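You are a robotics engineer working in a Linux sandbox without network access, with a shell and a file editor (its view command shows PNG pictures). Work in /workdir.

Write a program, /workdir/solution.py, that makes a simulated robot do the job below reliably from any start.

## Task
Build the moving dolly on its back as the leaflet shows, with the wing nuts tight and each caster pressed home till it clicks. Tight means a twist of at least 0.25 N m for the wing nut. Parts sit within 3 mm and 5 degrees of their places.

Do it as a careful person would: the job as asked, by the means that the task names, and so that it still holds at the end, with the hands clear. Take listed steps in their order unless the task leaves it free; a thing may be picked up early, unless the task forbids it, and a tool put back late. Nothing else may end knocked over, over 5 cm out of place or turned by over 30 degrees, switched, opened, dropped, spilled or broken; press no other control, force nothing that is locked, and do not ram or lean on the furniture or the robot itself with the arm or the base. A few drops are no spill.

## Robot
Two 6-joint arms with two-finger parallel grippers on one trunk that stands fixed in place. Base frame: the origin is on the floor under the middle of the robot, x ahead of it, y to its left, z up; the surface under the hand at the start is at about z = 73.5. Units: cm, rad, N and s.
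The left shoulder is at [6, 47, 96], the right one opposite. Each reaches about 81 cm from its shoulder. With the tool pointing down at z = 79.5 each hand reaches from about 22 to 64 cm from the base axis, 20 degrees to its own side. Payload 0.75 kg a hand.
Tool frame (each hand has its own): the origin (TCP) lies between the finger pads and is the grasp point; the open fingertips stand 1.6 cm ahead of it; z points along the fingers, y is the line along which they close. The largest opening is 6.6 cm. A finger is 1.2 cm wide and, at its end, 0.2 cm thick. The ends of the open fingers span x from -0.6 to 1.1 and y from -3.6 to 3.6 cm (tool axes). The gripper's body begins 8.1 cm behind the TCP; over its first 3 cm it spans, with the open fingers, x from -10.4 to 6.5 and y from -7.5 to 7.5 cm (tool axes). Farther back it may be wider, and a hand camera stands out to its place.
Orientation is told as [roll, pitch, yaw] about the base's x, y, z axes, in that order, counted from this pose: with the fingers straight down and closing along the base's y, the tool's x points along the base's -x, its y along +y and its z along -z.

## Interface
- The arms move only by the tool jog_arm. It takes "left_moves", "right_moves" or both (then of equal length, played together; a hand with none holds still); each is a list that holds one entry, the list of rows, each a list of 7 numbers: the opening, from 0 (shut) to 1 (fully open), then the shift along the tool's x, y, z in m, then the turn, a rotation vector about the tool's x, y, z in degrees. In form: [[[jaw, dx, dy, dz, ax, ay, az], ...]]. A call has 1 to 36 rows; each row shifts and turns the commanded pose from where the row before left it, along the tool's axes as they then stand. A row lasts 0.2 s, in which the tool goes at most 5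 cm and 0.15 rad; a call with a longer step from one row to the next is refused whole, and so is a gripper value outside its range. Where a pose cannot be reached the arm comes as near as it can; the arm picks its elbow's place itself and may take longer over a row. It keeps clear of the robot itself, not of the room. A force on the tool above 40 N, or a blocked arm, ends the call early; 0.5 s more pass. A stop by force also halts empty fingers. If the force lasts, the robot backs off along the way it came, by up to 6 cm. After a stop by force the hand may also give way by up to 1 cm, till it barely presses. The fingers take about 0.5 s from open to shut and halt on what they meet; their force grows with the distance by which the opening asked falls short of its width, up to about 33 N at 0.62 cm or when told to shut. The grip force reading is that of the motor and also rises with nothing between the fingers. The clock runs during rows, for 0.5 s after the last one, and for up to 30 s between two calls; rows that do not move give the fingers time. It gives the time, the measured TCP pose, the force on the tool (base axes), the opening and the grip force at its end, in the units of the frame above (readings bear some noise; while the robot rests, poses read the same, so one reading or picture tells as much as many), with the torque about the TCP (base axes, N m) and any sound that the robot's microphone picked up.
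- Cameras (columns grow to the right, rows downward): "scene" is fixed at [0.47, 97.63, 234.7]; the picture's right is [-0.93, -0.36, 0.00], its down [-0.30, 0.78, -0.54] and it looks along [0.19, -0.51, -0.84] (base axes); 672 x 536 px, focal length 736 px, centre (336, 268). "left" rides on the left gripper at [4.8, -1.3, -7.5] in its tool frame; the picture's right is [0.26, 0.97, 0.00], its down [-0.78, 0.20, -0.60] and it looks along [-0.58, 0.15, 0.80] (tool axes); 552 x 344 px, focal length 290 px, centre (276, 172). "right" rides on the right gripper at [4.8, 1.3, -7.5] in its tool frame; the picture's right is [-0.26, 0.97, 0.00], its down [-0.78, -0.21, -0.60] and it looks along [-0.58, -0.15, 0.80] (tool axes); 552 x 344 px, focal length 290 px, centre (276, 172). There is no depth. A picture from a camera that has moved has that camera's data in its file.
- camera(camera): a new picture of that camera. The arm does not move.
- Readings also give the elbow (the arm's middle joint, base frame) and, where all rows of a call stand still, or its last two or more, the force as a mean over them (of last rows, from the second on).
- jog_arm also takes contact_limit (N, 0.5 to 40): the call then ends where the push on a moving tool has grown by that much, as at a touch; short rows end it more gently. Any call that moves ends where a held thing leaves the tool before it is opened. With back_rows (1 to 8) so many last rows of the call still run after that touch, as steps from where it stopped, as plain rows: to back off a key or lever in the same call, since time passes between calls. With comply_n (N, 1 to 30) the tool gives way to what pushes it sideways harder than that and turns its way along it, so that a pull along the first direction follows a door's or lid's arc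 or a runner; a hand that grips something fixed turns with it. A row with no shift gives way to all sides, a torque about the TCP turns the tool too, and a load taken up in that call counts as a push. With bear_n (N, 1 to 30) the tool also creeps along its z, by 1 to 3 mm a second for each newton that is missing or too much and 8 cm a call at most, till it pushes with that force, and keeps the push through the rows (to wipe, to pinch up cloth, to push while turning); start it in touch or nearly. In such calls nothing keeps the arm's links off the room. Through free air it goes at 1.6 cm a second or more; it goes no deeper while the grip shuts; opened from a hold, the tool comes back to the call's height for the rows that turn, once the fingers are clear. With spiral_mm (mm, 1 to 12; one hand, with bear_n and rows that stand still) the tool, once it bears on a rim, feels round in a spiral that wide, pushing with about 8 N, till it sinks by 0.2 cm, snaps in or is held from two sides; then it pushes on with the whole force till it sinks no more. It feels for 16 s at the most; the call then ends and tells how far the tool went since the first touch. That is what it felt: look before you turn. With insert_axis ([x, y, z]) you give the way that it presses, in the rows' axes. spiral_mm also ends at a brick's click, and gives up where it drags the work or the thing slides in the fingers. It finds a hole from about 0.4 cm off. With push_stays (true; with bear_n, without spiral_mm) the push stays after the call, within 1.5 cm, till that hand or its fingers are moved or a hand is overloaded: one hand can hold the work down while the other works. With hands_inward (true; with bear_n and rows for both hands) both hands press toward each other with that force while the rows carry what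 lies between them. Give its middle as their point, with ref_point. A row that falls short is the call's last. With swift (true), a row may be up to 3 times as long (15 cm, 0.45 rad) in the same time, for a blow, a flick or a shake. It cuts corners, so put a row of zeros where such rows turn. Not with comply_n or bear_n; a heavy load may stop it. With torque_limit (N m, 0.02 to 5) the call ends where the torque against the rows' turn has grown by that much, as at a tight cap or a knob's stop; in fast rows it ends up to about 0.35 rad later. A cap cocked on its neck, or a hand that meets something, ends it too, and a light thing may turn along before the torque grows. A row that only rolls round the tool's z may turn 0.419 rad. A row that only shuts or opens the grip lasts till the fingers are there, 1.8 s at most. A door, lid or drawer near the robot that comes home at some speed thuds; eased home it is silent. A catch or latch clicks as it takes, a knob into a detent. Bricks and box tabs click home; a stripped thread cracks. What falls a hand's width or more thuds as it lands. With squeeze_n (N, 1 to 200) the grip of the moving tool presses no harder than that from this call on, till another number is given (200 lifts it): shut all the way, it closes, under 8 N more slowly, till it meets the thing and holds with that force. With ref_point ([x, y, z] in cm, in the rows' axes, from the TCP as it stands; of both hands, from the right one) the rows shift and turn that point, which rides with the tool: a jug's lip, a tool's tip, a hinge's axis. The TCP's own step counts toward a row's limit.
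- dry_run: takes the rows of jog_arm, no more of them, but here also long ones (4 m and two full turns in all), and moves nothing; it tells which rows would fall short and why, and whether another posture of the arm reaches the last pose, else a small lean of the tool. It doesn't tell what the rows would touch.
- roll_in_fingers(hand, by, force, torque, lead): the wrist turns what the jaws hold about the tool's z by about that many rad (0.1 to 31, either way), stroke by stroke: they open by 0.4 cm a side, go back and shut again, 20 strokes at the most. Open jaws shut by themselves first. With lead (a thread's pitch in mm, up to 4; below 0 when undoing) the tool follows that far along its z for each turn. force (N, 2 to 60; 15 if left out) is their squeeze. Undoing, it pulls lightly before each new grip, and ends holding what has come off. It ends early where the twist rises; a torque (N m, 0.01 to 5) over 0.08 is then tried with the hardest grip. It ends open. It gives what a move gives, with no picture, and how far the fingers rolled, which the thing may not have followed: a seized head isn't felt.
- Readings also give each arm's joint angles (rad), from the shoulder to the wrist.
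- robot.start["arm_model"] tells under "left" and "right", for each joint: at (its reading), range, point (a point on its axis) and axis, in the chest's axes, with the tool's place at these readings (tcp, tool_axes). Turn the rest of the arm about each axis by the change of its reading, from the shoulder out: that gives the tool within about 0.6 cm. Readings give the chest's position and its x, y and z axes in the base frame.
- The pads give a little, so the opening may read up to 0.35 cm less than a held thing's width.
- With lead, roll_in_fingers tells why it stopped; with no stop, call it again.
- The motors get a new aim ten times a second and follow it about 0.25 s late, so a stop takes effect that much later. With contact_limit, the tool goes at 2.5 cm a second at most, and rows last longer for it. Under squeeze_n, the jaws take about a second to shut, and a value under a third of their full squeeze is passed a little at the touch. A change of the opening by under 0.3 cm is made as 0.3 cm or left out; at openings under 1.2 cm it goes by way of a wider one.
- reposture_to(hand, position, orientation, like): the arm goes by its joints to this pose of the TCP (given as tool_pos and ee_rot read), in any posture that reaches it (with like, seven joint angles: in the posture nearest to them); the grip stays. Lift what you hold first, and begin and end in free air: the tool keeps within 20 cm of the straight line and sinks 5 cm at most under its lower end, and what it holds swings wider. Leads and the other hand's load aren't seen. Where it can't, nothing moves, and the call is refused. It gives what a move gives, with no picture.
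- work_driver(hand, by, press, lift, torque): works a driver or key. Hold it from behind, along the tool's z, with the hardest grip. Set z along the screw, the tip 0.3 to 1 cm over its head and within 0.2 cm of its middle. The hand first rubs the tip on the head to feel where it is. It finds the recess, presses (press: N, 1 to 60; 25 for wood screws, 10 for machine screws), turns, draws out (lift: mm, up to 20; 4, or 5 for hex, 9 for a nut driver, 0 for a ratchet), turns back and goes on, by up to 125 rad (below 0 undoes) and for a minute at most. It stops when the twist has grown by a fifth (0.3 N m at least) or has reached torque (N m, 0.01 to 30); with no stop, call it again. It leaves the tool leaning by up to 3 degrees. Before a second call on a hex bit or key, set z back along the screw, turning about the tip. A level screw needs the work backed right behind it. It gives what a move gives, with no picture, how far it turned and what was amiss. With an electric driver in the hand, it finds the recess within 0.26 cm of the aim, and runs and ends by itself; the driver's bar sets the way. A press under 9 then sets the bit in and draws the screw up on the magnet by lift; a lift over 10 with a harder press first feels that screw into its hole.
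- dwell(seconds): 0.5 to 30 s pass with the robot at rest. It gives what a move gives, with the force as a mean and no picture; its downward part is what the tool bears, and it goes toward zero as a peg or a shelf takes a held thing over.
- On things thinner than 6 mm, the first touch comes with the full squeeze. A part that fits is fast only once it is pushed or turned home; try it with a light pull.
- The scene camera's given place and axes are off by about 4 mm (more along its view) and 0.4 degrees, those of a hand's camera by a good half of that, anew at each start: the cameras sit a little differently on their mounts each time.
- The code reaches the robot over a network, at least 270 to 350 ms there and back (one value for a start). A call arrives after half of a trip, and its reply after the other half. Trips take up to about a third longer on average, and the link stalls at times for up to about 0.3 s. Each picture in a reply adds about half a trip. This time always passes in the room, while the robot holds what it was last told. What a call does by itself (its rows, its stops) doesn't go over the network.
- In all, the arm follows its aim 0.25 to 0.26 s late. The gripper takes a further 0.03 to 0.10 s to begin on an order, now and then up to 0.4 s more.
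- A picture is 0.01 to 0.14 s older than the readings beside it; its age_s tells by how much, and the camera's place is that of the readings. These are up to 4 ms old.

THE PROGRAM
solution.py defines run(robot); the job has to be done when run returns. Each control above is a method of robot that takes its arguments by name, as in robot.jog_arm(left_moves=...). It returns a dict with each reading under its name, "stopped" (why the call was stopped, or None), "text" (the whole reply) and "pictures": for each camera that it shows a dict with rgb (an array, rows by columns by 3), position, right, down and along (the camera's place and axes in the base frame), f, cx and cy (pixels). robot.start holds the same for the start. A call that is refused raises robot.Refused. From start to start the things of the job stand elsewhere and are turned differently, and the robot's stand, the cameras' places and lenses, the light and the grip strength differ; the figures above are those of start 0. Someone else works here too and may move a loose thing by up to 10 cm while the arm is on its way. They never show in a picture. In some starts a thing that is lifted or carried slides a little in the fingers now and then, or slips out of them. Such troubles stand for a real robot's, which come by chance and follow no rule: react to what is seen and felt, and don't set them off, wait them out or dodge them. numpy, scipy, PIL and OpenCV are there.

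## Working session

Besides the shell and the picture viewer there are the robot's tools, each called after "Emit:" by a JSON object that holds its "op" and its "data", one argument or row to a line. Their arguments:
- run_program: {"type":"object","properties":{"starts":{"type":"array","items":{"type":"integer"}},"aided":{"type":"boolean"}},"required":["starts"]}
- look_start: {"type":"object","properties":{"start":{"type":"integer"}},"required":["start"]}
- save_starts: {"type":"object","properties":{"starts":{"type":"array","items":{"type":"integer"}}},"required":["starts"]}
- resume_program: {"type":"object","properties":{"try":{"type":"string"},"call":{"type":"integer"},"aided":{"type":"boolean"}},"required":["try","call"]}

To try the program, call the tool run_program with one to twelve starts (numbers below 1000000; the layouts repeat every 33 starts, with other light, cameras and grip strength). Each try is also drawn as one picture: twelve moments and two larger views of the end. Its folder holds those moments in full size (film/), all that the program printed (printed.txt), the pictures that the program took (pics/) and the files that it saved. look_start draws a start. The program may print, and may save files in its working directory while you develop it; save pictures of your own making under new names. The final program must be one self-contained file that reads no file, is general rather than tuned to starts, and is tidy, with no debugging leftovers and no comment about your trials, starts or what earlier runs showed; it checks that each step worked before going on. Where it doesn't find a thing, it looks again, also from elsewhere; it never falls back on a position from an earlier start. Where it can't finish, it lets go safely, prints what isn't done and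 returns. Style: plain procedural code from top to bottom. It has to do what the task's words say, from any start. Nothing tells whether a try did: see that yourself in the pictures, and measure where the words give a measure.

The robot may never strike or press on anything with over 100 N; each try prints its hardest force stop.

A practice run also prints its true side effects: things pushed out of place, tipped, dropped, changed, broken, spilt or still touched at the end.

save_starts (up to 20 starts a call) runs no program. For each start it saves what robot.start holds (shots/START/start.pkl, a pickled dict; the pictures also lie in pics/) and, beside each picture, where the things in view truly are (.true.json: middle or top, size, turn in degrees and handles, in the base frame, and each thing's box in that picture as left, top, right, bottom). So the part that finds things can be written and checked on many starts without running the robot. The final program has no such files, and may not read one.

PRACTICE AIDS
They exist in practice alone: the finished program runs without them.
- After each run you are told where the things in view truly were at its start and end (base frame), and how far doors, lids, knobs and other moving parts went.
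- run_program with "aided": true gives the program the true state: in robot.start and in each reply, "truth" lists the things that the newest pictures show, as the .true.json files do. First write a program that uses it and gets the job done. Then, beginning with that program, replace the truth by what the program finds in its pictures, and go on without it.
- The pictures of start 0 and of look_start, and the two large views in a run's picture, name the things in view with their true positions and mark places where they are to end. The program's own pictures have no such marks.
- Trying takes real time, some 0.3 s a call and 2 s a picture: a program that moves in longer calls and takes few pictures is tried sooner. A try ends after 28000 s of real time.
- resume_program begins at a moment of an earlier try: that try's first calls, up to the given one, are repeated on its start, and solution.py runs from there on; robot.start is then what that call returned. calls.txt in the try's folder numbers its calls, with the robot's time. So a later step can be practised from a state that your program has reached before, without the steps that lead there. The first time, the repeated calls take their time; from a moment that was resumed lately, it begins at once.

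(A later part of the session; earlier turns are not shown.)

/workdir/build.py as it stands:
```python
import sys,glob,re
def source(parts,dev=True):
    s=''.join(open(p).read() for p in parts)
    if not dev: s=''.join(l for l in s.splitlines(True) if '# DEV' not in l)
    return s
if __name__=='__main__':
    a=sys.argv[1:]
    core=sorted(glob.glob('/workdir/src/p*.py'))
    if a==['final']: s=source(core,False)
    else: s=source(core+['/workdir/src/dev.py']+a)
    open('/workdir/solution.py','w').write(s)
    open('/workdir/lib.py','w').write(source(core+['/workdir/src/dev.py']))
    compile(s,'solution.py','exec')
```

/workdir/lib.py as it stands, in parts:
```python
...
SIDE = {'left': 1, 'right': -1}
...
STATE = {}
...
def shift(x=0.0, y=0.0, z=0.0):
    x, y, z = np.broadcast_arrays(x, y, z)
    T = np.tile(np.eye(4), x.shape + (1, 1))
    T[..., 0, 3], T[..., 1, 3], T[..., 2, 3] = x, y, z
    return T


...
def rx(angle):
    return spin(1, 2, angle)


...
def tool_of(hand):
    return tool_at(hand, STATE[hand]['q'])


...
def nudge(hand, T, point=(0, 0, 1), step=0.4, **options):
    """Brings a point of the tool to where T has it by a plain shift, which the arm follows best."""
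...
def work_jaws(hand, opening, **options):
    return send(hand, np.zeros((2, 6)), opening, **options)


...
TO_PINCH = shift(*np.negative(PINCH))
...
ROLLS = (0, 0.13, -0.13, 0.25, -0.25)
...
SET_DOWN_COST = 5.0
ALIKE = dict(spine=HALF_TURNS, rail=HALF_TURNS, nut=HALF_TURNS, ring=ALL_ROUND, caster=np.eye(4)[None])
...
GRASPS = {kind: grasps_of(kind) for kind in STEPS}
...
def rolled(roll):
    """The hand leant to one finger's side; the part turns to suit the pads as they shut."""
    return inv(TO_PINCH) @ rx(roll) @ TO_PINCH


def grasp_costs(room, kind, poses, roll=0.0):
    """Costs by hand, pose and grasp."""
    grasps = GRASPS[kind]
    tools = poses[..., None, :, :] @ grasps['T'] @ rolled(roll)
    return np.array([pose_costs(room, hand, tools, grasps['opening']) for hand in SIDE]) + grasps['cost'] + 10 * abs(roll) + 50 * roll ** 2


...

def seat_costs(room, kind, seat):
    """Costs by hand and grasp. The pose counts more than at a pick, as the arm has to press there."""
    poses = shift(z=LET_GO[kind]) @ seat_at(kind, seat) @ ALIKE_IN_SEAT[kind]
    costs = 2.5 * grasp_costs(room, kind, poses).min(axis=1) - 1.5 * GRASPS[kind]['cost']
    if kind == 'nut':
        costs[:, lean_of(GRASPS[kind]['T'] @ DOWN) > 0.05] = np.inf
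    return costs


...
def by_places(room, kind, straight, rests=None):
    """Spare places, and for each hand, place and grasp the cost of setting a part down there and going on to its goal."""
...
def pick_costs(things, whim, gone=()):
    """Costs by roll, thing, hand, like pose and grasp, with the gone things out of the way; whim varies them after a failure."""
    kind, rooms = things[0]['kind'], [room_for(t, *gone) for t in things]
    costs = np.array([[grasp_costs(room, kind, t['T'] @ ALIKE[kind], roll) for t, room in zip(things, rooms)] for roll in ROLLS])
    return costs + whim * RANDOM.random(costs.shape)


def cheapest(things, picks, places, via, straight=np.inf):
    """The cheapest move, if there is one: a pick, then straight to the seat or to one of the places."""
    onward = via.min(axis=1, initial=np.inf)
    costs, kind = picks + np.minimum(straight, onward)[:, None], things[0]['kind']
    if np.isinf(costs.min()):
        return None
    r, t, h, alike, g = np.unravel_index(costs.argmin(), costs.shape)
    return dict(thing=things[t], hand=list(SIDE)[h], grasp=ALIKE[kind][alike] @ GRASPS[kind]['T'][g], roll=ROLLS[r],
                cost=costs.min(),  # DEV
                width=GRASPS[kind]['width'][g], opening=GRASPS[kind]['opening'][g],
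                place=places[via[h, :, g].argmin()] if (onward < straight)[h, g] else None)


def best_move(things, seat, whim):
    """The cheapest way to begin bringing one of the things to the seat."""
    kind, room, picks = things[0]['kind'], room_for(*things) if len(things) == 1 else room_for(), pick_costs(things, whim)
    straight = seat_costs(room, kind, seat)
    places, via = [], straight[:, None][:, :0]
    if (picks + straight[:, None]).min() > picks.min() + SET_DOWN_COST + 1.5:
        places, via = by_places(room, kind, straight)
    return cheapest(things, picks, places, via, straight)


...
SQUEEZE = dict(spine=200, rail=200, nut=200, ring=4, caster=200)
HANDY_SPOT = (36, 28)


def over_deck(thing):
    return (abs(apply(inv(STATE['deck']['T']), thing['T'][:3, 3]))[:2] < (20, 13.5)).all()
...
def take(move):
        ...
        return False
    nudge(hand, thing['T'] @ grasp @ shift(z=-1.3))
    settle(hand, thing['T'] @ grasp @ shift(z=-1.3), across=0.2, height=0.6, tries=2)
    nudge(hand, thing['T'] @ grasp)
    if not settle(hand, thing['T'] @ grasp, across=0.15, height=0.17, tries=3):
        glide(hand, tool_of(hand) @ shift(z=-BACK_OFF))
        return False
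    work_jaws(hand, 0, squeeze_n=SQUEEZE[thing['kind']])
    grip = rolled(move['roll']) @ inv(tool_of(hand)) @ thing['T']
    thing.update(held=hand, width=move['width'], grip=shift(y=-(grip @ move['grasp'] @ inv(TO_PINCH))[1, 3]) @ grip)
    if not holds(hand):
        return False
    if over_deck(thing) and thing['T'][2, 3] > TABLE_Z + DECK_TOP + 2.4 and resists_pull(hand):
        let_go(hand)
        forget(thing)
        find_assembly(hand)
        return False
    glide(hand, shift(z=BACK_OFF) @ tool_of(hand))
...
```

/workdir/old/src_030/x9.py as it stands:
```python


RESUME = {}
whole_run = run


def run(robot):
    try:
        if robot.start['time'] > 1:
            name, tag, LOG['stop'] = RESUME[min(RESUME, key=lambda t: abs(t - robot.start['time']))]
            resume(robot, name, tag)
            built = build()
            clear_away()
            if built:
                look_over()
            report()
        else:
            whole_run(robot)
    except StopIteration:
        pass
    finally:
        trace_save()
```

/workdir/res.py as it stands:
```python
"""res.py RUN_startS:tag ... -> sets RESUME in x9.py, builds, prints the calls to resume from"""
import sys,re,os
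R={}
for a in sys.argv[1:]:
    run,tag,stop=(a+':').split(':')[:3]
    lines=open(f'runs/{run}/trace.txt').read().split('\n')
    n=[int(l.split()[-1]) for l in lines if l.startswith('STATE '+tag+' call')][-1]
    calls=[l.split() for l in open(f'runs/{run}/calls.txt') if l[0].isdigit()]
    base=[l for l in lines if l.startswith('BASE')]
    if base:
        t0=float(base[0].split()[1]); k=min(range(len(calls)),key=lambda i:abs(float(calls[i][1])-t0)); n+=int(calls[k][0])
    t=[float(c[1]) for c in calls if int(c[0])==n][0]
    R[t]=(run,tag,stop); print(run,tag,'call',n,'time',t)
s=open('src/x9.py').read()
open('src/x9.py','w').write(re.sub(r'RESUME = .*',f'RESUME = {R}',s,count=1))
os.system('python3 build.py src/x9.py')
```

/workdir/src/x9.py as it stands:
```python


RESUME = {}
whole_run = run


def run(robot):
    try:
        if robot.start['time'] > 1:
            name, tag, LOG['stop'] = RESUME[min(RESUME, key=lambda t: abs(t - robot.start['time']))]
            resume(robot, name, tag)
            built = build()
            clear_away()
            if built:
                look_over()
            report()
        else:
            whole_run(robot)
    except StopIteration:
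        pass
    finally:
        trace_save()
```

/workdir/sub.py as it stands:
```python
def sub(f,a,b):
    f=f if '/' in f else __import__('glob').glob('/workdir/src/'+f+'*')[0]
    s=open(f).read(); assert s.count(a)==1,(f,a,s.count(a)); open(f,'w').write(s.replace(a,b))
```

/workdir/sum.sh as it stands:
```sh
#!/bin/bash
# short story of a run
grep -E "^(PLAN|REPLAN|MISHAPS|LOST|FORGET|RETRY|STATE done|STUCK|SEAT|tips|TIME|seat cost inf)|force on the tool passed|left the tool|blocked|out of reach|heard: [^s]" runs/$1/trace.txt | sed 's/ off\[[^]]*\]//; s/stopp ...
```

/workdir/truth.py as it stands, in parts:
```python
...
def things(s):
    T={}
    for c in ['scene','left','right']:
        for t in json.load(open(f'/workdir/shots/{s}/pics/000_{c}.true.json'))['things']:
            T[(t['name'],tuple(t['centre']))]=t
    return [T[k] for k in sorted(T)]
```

```bash
cd /workdir; for s in 35 37; do ./sum.sh 031_start$s | grep -B4 -A5 "seat cost inf"; n=$(grep -n "^seat cost inf" runs/031_start$s/trace.txt | head -1 | cut -d: -f1); sed -n "$((n-22)),$((n+3))p" runs/031_start$s/trace.txt | cut -c1-170; echo; done
```

```text
done11 call 738
PLAN caster [ 69.41 -36.75 75.6 ] right cost 8.8 width 5.0 lean 46 own 94
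done12 call 771
PLAN caster [ 39.12 -54.29 75.5 ] right cost 9.4 width 5.0 roll -0.13 lean 40 own 94
seat cost inf
MISHAPS 1
PLAN caster [ 35.01 -32.36 75.47] right cost 7.2 width 5.0 lean 55 own 98
done13 call 817
PLAN caster [ 24.17 -48.22 75.47] right cost 21.8 width 5.0 lean 16 own 94 (array([35. , -8. , 77.25]), np.float64(95.0))
PLAN caster [34.87 -8.21 77.21] left cost 9.8 width 5.0 roll 0.13 lean 46 own 94
inspect [-0.001, 0.044, 0.083, 0.012, 0.02, -0.004] 0.88/155 astray 0.15
view 251 inspect caster 0.88/155
STATE done12 call 771
PLAN caster [ 39.12 -54.29  75.5 ] right cost 9.4 width 5.0 roll -0.13 lean 40 own 94 None
travel right 89.2 0.88 15
   r1635 [46.09 -53.35 78.95] off[0.03 0.10 0.03] w6.61/0 F[-1 0 3] Mz-0.06 [1.0 0.6] 
refit caster [ 54.16 -51.68  75.46] by 0.06 share 0.27 match 0.76 seen 44 doubt 0.08 lean 97
refit caster [ 39.09 -54.2   75.51] by 0.10 share 0.94 match 0.94 seen 138 doubt 0.02 lean 94
view 252 take_in 
view 253 refit caster 0.94/138
moved [-0.  0.  0. -0.  0. -0.]
   r1637 [44.92 -53.19 77.29] off[-0.02 -0.00 -0.20] w6.61/0 F[9 -1 -5] Mz0.01 [-1.1 0.2] 
view 254 refit caster 0.90/138
moved [ 0.01  0.02 -0.03  0.   -0.   -0.  ]
   r1639 [44.16 -53.01 76.58] off[-0.01 -0.07 0.00] w6.61/0 F[9 -1 -5] Mz0.02 [-1.1 0.6] 
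nudged [ 0.01 -0.06  0.09]
   r1641 [43.33 -52.70 75.43] off[0.00 0.00 0.00] w6.57/0 F[9 -1 -2] Mz0.00 [-0.4 1.2] 
nudged [-0.02  0.1  -0.04]
   r1643 [43.34 -52.60 75.47] off[-0.01 0.00 0.02] w4.90/33 F[4 -1 -1] Mz0.00 [0.0 0.8] 
   r1644 [43.46 -52.64 80.11] off[0.07 -0.01 -0.05] w4.90/33 F[8 -2 -6] Mz0.01 [-1.1 0.6] 
view 255 grip caster 0.98/113
slid 19 [-0.04, -0.04, -0.05, 0.13, 0.0, -0.0]
seat cost inf
seat cost inf
seat cost inf
seat cost inf

MISHAPS 1
PLAN caster [ 53.78 -32.45 76.83] right cost 1.7 width 5.0 lean 20 own 1
done12 call 691
PLAN caster [ 38.81 -27.03 75.46] right cost 9.8 width 5.0 roll -0.13 lean 41 own 95
seat cost inf
MISHAPS 1
PLAN caster [ 23.93 -19.91 75.47] right cost 9.3 width 5.0 roll -0.13 lean 43 own 94
done13 call 735
PLAN caster [ 60.62 -38.08 75.4 ] right cost 22.9 width 5.0 roll 0.13 lean 15 own 94 (array([34.01, 14.32, 77.34]), np.float6
PLAN caster [33.87 14.45 77.32] left cost 7.0 width 5.0 lean 47 own 99
inspect [-0.013, -0.02, -0.037, 0.001, 0.002, -0.011] 0.88/156 astray 0.03
inspect [-0.051, 0.001, -0.055, 0.023, 0.015, 0.015] 0.88/156 astray 0.14
view 230 inspect caster 0.88/156
STATE done12 call 691
PLAN caster [ 38.81 -27.03  75.46] right cost 9.8 width 5.0 roll -0.13 lean 41 own 95 None
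travel right 88.3 0.4 12
   r1505 [32.61 -23.59 78.88] off[0.08 -0.02 0.10] w6.57/0 F[1 1 2] Mz-0.12 [0.9 1.0] 
refit caster [ 38.82 -27.1   75.49] by 0.07 share 0.94 match 0.89 seen 134 doubt 0.03 lean 94
view 231 take_in 
view 232 refit caster 0.90/134
moved [ 0.  0. -0.  0. -0. -0.]
   r1507 [33.40 -24.69 77.39] off[-0.00 -0.04 0.02] w6.57/0 F[0 2 2] Mz-0.11 [1.0 1.1] 
view 233 refit caster 0.89/138
moved [-0.   -0.01  0.05 -0.   -0.   -0.  ]
   r1509 [33.83 -25.08 76.49] off[-0.05 0.10 0.09] w6.57/0 F[0 2 2] Mz-0.14 [0.9 1.0] 
nudged [-0.09  0.05  0.08]
   r1511 [34.50 -25.77 75.40] off[-0.01 -0.03 0.02] w6.57/0 F[-0 -0 2] Mz-0.10 [0.8 0.2] 
nudged [ 0.02 -0.06  0.  ]
   r1512 [34.49 -25.80 75.36] off[-0.01 0.00 0.01] w4.90/31 F[-2 -1 6] Mz-0.08 [1.3 0.7] 
   r1514 [34.55 -25.84 79.79] off[0.02 0.04 -0.06] w4.90/32 F[2 4 -6] Mz0.16 [-1.0 0.8] 
view 234 grip caster 0.87/131
slid 19 [-0.06, -0.04, -0.02, 0.14, 0.0, -0.01]
seat cost inf
seat cost inf
seat cost inf
seat cost inf
```

```bash
cd /workdir; for r in runs/030_start* runs/031_start*; do awk -v r=$r '/^PLAN/{p=$0; want=($0 !~ /roll 0.00/)} /^slid/ && want {print substr(r,6), substr(p,6,8), substr(p,index(p,"width"),36), $0; want=0}' $r/trace.txt; done; ./sum.sh 031_start34 | grep -A8 STUCK; grep -n "^free" runs/031_start34/trace.txt
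```

```text
030_start43 spine [2 width 3.0 roll 0.13 lean 0 own 0 Non slid 1 [0.08, -0.01, 0.16, -0.0, 0.01, 0.0]
030_start43 caster [ width 5.0 roll 0.13 lean 46 own 94 N slid 19 [-0.0, 0.06, 0.04, -0.13, 0.0, -0.01]
030_start51 spine [2 width 3.0 roll 0.13 lean 0 own 0 Non slid 1 [0.01, -0.01, 0.12, -0.0, -0.0, 0.0]
030_start51 nut [ 68 width 1.6 roll 0.13 lean 44 own 0 (a slid 17 [0.22, -0.02, 0.08, 0.01, 0.02, -0.0]
030_start51 caster [ width 5.0 roll 0.13 lean 46 own 94 N slid 19 [-0.01, 0.06, 0.02, -0.12, 0.0, -0.01]
030_start51 caster [ width 5.0 roll 0.13 lean 53 own 94 N slid 1 [0.02, 0.02, 0.07, 0.0, -0.04, -0.02]
030_start53 spine [2 width 3.0 roll 0.25 lean 10 own 0 No slid 1 [-0.05, -0.05, 0.04, -0.01, 0.03, 0.02]
030_start53 caster [ width 5.0 roll 0.13 lean 40 own 94 N slid 19 [-0.11, -0.13, 0.11, -0.07, -0.0, 0.06]
030_start58 spine [2 width 3.0 roll 0.13 lean 0 own 0 Non slid 1 [0.11, -0.03, 0.02, -0.01, -0.0, -0.0]
030_start58 caster [ width 5.0 roll 0.13 lean 43 own 94 N slid 19 [-0.01, 0.04, 0.03, -0.12, -0.01, -0.01]
030_start58 caster [ width 5.0 roll 0.13 lean 56 own 94 N slid 1 [0.04, -0.0, 0.06, -0.04, -0.0, 0.04]
031_start106 spine [2 width 3.0 roll 0.13 lean 1 own 1 Non slid 1 [-0.03, -0.02, 0.05, 0.0, -0.01, -0.0]
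031_start106 caster [ width 5.0 roll 0.13 lean 22 own 70 N slid 1 [-0.06, 0.01, 0.18, -0.04, -0.06, 0.03]
031_start106 caster [ width 5.0 roll 0.13 lean 56 own 94 N slid 19 [-0.0, 0.08, 0.02, -0.12, 0.0, 0.0]
031_start106 caster [ width 5.0 roll 0.13 lean 53 own 94 N slid 19 [0.09, 0.03, 0.02, -0.12, -0.01, -0.02]
031_start34 spine [2 width 3.0 roll 0.13 lean 0 own 0 Non slid 1 [0.05, -0.02, 0.07, 0.0, -0.01, -0.0]
031_start34 caster [ width 5.0 roll 0.13 lean 56 own 95 N slid 1 [-0.01, -0.02, 0.04, -0.05, 0.01, 0.05]
031_start34 caster [ width 5.0 roll 0.13 lean 50 own 95 N slid 1 [0.04, -0.03, 0.01, -0.05, 0.0, 0.05]
031_start34 caster [ width 5.0 roll 0.13 lean 46 own 99 N slid 19 [-0.0, 0.04, 0.07, -0.13, -0.0, 0.01]
031_start35 spine [2 width 3.0 roll 0.25 lean 0 own 0 Non slid 7 [-0.37, -0.09, 0.53, -0.02, 0.01, 0.0]
031_start35 caster [ width 5.0 roll -0.13 lean 40 own 94  slid 19 [-0.04, -0.04, -0.05, 0.13, 0.0, -0.0]
031_start35 caster [ width 5.0 roll 0.13 lean 46 own 94 N slid 19 [0.08, 0.04, 0.01, -0.1, -0.0, -0.02]
031_start35 caster [ width 5.0 roll 0.13 lean 13 own 97 ( slid 19 [-0.01, 0.03, 0.05, -0.13, -0.0, -0.01]
031_start37 spine [2 width 3.0 roll 0.13 lean 0 own 0 Non slid 1 [0.05, -0.02, 0.06, -0.0, -0.01, -0.0]
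031_start37 nut [ 25 width 1.6 roll -0.13 lean 0 own 0 (a slid 17 [-0.08, 0.05, -0.01, 0.01, -0.01, -0.0]
031_start37 caster [ width 5.0 roll -0.13 lean 41 own 95  slid 19 [-0.06, -0.04, -0.02, 0.14, 0.0, -0.01]
031_start37 caster [ width 5.0 roll -0.13 lean 43 own 94  slid 19 [-0.04, -0.05, -0.03, 0.12, 0.01, -0.01]
031_start37 caster [ width 5.0 roll 0.13 lean 15 own 94 ( slid 1 [-0.12, 0.01, 0.0, -0.09, 0.01, 0.03]
031_start37 caster [ width 5.0 roll 0.13 lean 43 own 94 N slid 19 [0.05, 0.05, 0.02, -0.13, 0.0, 0.0]
031_start38 spine [2 width 3.0 roll 0.13 lean 0 own 0 Non slid 1 [-0.07, -0.0, 0.15, 0.01, 0.0, 0.0]
031_start38 caster [ width 5.0 roll 0.13 lean 53 own 94 N slid 19 [0.03, 0.03, 0.02, -0.13, -0.0, -0.01]
031_start38 caster [ width 5.0 roll 0.13 lean 47 own 94 N slid 1 [0.05, -0.02, -0.01, -0.02, -0.06, 0.03]
031_start38 caster [ width 5.0 roll 0.13 lean 41 own 95 N slid 1 [0.01, -0.02, 0.08, -0.06, -0.01, 0.04]
031_start39 spine [2 width 3.0 roll 0.13 lean 0 own 0 Non slid 1 [0.12, -0.02, 0.1, -0.01, -0.0, -0.0]
031_start39 caster [ width 5.0 roll 0.13 lean 56 own 95 N slid 1 [0.04, 0.0, 0.05, -0.05, 0.0, 0.04]
031_start39 caster [ width 5.0 roll 0.13 lean 43 own 94 N slid 19 [0.06, 0.05, -0.06, -0.13, 0.0, -0.01]
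031_start39 caster [ width 5.0 roll 0.13 lean 43 own 94 N slid 19 [0.07, 0.04, -0.01, -0.1, -0.01, 0.0]
031_start61 spine [2 width 3.0 roll 0.13 lean 10 own 0 No slid 1 [-0.05, 0.0, 0.11, -0.01, 0.0, 0.01]
031_start61 caster [ width 5.0 roll 0.13 lean 41 own 95 N slid 19 [0.04, 0.01, 0.04, -0.12, 0.0, 0.0]
031_start61 caster [ width 5.0 roll -0.13 lean 27 own 95  slid 19 [-0.05, -0.07, -0.08, 0.14, -0.0, 0.01]
031_start61 caster [ width 5.0 roll 0.13 lean 46 own 94 N slid 19 [0.01, 0.08, 0.02, -0.12, 0.0, -0.0]
031_start61 caster [ width 3.8 roll -0.13 lean 19 own 94  slid 19 [-0.02, -0.05, 0.01, 0.12, 0.0, 0.02]
031_start61 caster [ width 5.0 roll 0.13 lean 43 own 94 N slid 19 [0.0, 0.06, 0.01, -0.12, 0.0, -0.01]
031_start98 caster [ width 5.0 roll 0.13 lean 44 own 95 N slid 19 [0.02, 0.05, -0.04, -0.12, -0.0, 0.01]
031_start98 caster [ width 5.0 roll 0.13 lean 44 own 94 N slid 19 [-0.01, 0.05, 0.06, -0.11, -0.01, 0.0]
STUCK caster [ 30.99 -43.17 75.29]
tips right 2.315245571559215 11.999999999999966
MISHAPS 1
PLAN caster [ 29.86 -43.14 75.21] right cost 27.5 width 5.0 lean 9 own 98 (array([ 40.5 , -20. , 75.47]), np.float64(95.0))
MISHAPS 1
PLAN caster [ 40.53 -19.76 75.37] right cost 12.8 width 5.0 roll 0.13 lean 46 own 99
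done15 call 843
TIME cpu 139 jog 1763 camera 128
1618:free caster 2.90736889005957 7.123491111732718 [-2.  0.  0.] [-2.  0.  0.]
```

```bash
cd /workdir; python3 -c "
from lib import *
print({k:len(g['T']) for k,g in GRASPS.items()})
import collections
print(collections.Counter(GRASPS['caster']['width']))
"; cat t_plan.py; cat sub.py; nproc; free -g
```

```text
{'spine': 216, 'rail': 158, 'nut': 88, 'ring': 26, 'caster': 610}
Counter({np.float64(5.0): 328, np.float64(3.8): 124, np.float64(1.07): 110, np.float64(1.94): 48})
from lib import *
import sys,glob
def state_of(s):
    f=sorted(glob.glob(f'runs/0[1-9][0-9]_start{s}/trace.pkl'))
    for f in f[::-1]:
        st=pickle.load(open(f,'rb'))['states'] or {}
        if 'surveyed' in st and not f.startswith('runs/018'): return pickle.loads(st['surveyed'])
    return pickle.load(open(f'v/state{s}.pkl','rb'))
if __name__=='__main__':
  for s in map(int,sys.argv[1:]):
    STATE.update(state_of(s))
    t0=time.time(); out=[]
    for kind in STEPS:
        for seat in seats_of(kind):
            things=loose(kind); word=''
            for leg in range(4):
                m=best_move(things,seat,0); t=m["thing"] if m else things[0]
                if not m:
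                    c=clearing_move(things,0)
                    if c: word+='(%s %s%.0f %s)'%(c['thing']['kind'],c['hand'][0],c['cost'],c['place'][:2,3].round()); c['thing']['T']=c['place']; continue
                    word+='FAIL%s'%('seat' if np.isinf(seat_costs(room_for(),kind,seat).min()) else t['T'][:2,3].round()); t.update(T=STATE['deck']['T']@seat,seat=seat); break
                word+=m['hand'][0]+('%.0f'%m['cost'] if leg==0 else '')+('/' if m['roll'] else '')+('*' if kind in('nut','caster') and m['width'] in (4.22,1.94) else '')
                if m['place'] is None: t.update(T=STATE['deck']['T']@seat,seat=seat); break
                t['T']=m['place']; things=[t]
            out.append(word)
        out.append('|')
    print(s,' '.join(out),'%.0fs'%(time.time()-t0),flush=True)
def sub(f,a,b):
    f=f if '/' in f else __import__('glob').glob('/workdir/src/'+f+'*')[0]
    s=open(f).read(); assert s.count(a)==1,(f,a,s.count(a)); open(f,'w').write(s.replace(a,b))
2
               total        used        free      shared  buff/cache   available
Mem:               3           0           2           0           0           3
Swap:              0           0           0
```

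```bash
cd /workdir; sed -i 's/0\[1-9\]\[0-9\]_start/0[1-9][0-9]_start/' t_plan.py; (python3 t_plan.py 35 37 38 61 > /tmp/before.txt &) ; sleep 1
cat > /tmp/ed.py <<'E'
import sys; sys.path.insert(0,'/workdir')
from sub import sub
sub('p7','''    """The hand leant to one finger's side; the part turns to suit the pads as they shut."""
    return inv(TO_PINCH) @ rx(roll) @ TO_PINCH
''','''    """The hand leant to one finger's side."""
    return inv(TO_PINCH) @ rx(roll) @ TO_PINCH


def kept_roll(kind, roll):
    """What is left of that lean in the grip: a part turns to suit the pads as they shut, but a round wheel need not."""
    return roll if kind == 'caster' else 0.0
''')
sub('p7',''' for hand in SIDE]) + grasps['cost'] + 10 * abs(roll) + 50 * roll ** 2
''',''' for hand in SIDE]) + grasps['cost']
''')
sub('p7','''def seat_costs(room, kind, seat):''','''def seat_costs(room, kind, seat, roll=0.0):''')
sub('p7','''grasp_costs(room, kind, poses).min(axis=1) - 1.5''','''grasp_costs(room, kind, poses, roll).min(axis=1) - 1.5''')
sub('p7','''    costs = np.array([[grasp_costs(room, kind, t['T'] @ ALIKE[kind], roll) for t, room in zip(things, rooms)] for roll in ROLLS])
''','''    costs = np.array([[grasp_costs(room, kind, t['T'] @ ALIKE[kind], roll) + 10 * abs(roll) + 50 * roll ** 2
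                       for t, room in zip(things, rooms)] for roll in ROLLS])
''')
sub('p7','''    onward = via.min(axis=1, initial=np.inf)
    costs, kind = picks + np.minimum(straight, onward)[:, None], things[0]['kind']
    if np.isinf(costs.min()):
        return None
    r, t, h, alike, g = np.unravel_index(costs.argmin(), costs.shape)
''','''    kind, costs = things[0]['kind'], np.array([picks + straight, picks + via.min(axis=1, initial=np.inf)[:, None]])
    if np.isinf(costs.min()):
        return None
    by_place, r, t, h, alike, g = np.unravel_index(costs.argmin(), costs.shape)
''')
sub('p7',''' if (onward < straight)[h, g] else None)''',''' if by_place else None)''')
sub('p7','''    straight = seat_costs(room, kind, seat)
    places, via = [], straight[:, None][:, :0]
    if (picks + straight[:, None]).min() > picks.min() + SET_DOWN_COST + 1.5:
        places, via = by_places(room, kind, straight)
    return cheapest(things, picks, places, via, straight)
''','''    by_roll = np.array([seat_costs(room, kind, seat, kept_roll(kind, roll)) for roll in ROLLS])
    straight, places, via = by_roll[:, None, :, None], [], by_roll[0][:, None][:, :0]
    if (picks + straight).min() > picks.min() + SET_DOWN_COST + 1.5:
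        places, via = by_places(room, kind, by_roll[0])
    return cheapest(things, picks, places, via, straight)
''')
sub('p8','''    grip = rolled(move['roll']) @ inv(tool_of(hand)) @ thing['T']
''','''    if thing['kind'] == 'nut' and abs(STATE[hand]['width'] - FLANGE) < 0.3:
        work_jaws(hand, opening)
        nudge(hand, shift(z=0.3) @ tool_of(hand))
        work_jaws(hand, 0)
    grip = rolled(move['roll'] - kept_roll(thing['kind'], move['roll'])) @ inv(tool_of(hand)) @ thing['T']
''')
sub('p8','''HANDY_SPOT = (36, 28)
''','''HANDY_SPOT = (36, 28)
# The opening at which fingertips that are a little too low meet a wing nut's flange.
FLANGE = 2.3
''')
E
sleep 240; cat /tmp/before.txt; pgrep -f t_plan
```

```text
35 r15/ | l7r l2 | r0 r1 r6l r7l | r1 r1 r7l r8l | r9/ r13 r18l/ r19l/ | 30s
37 l4/ | l7r l2 | r1 r0 r7l r9/l | r2 r1 r7l r7l | r1 r11/ r29l/ r36/l/ | 28s
38 l6/ | l7r l2 | r0 r0 r6l r7l | r1 r1 r7l r8l | r9/ r10/ r18l/ r16/ | 27s
61 l4/ | l3 l2 | FAILseat r1 r7l r10l | r3 r0 r7l r7l | r2 r12/ r28/l/ r30/l/ | 29s
```

```bash
cd /workdir; python3 /tmp/ed.py && python3 res.py && python3 t_plan.py 35 37 38 61; grep -n "grasp_costs(" src/p*.py
```

```text
35 r15/ | l7r l2 | r0 r1 r6l r7l | r1 r1 r7l r8l | r10/ r11/ r17l/ r19l/ | 35s
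37 l4/ | l7r l2 | r1 r0 r7l r9/l | r2 r1 r7l r7l | r1 r11/ r28l/ r38ll/ | 39s
38 l6/ | l7r l2 | r0 r0 r6l r7l | r1 r1 r7l r8l | r9/ r12/ r18l/ r14 | 31s
61 l4/ | l3 l2 | FAILseat r1 r7l r10l | r3 r0 r7l r7l | r2 r17r/ r28/l/ r30/l/ | 41s
src/p7_plans.py:91:def grasp_costs(room, kind, poses, roll=0.0):
src/p7_plans.py:110:    costs = 2.5 * grasp_costs(room, kind, poses, roll).min(axis=1) - 1.5 * GRASPS[kind]['cost']
src/p7_plans.py:139:    return grasp_costs(room, kind, places[:, None] @ ALIKE[kind]).min(axis=2)
src/p7_plans.py:156:    costs = np.array([[grasp_costs(room, kind, t['T'] @ ALIKE[kind], roll) + 10 * abs(roll) + 50 * roll ** 2
src/p8_skills.py:323:    costs = grasp_costs(room, kind, (shift(*ways.T) @ thing['T'])[:, None] @ ALIKE[kind]).min(axis=(0, 2, 3))
```

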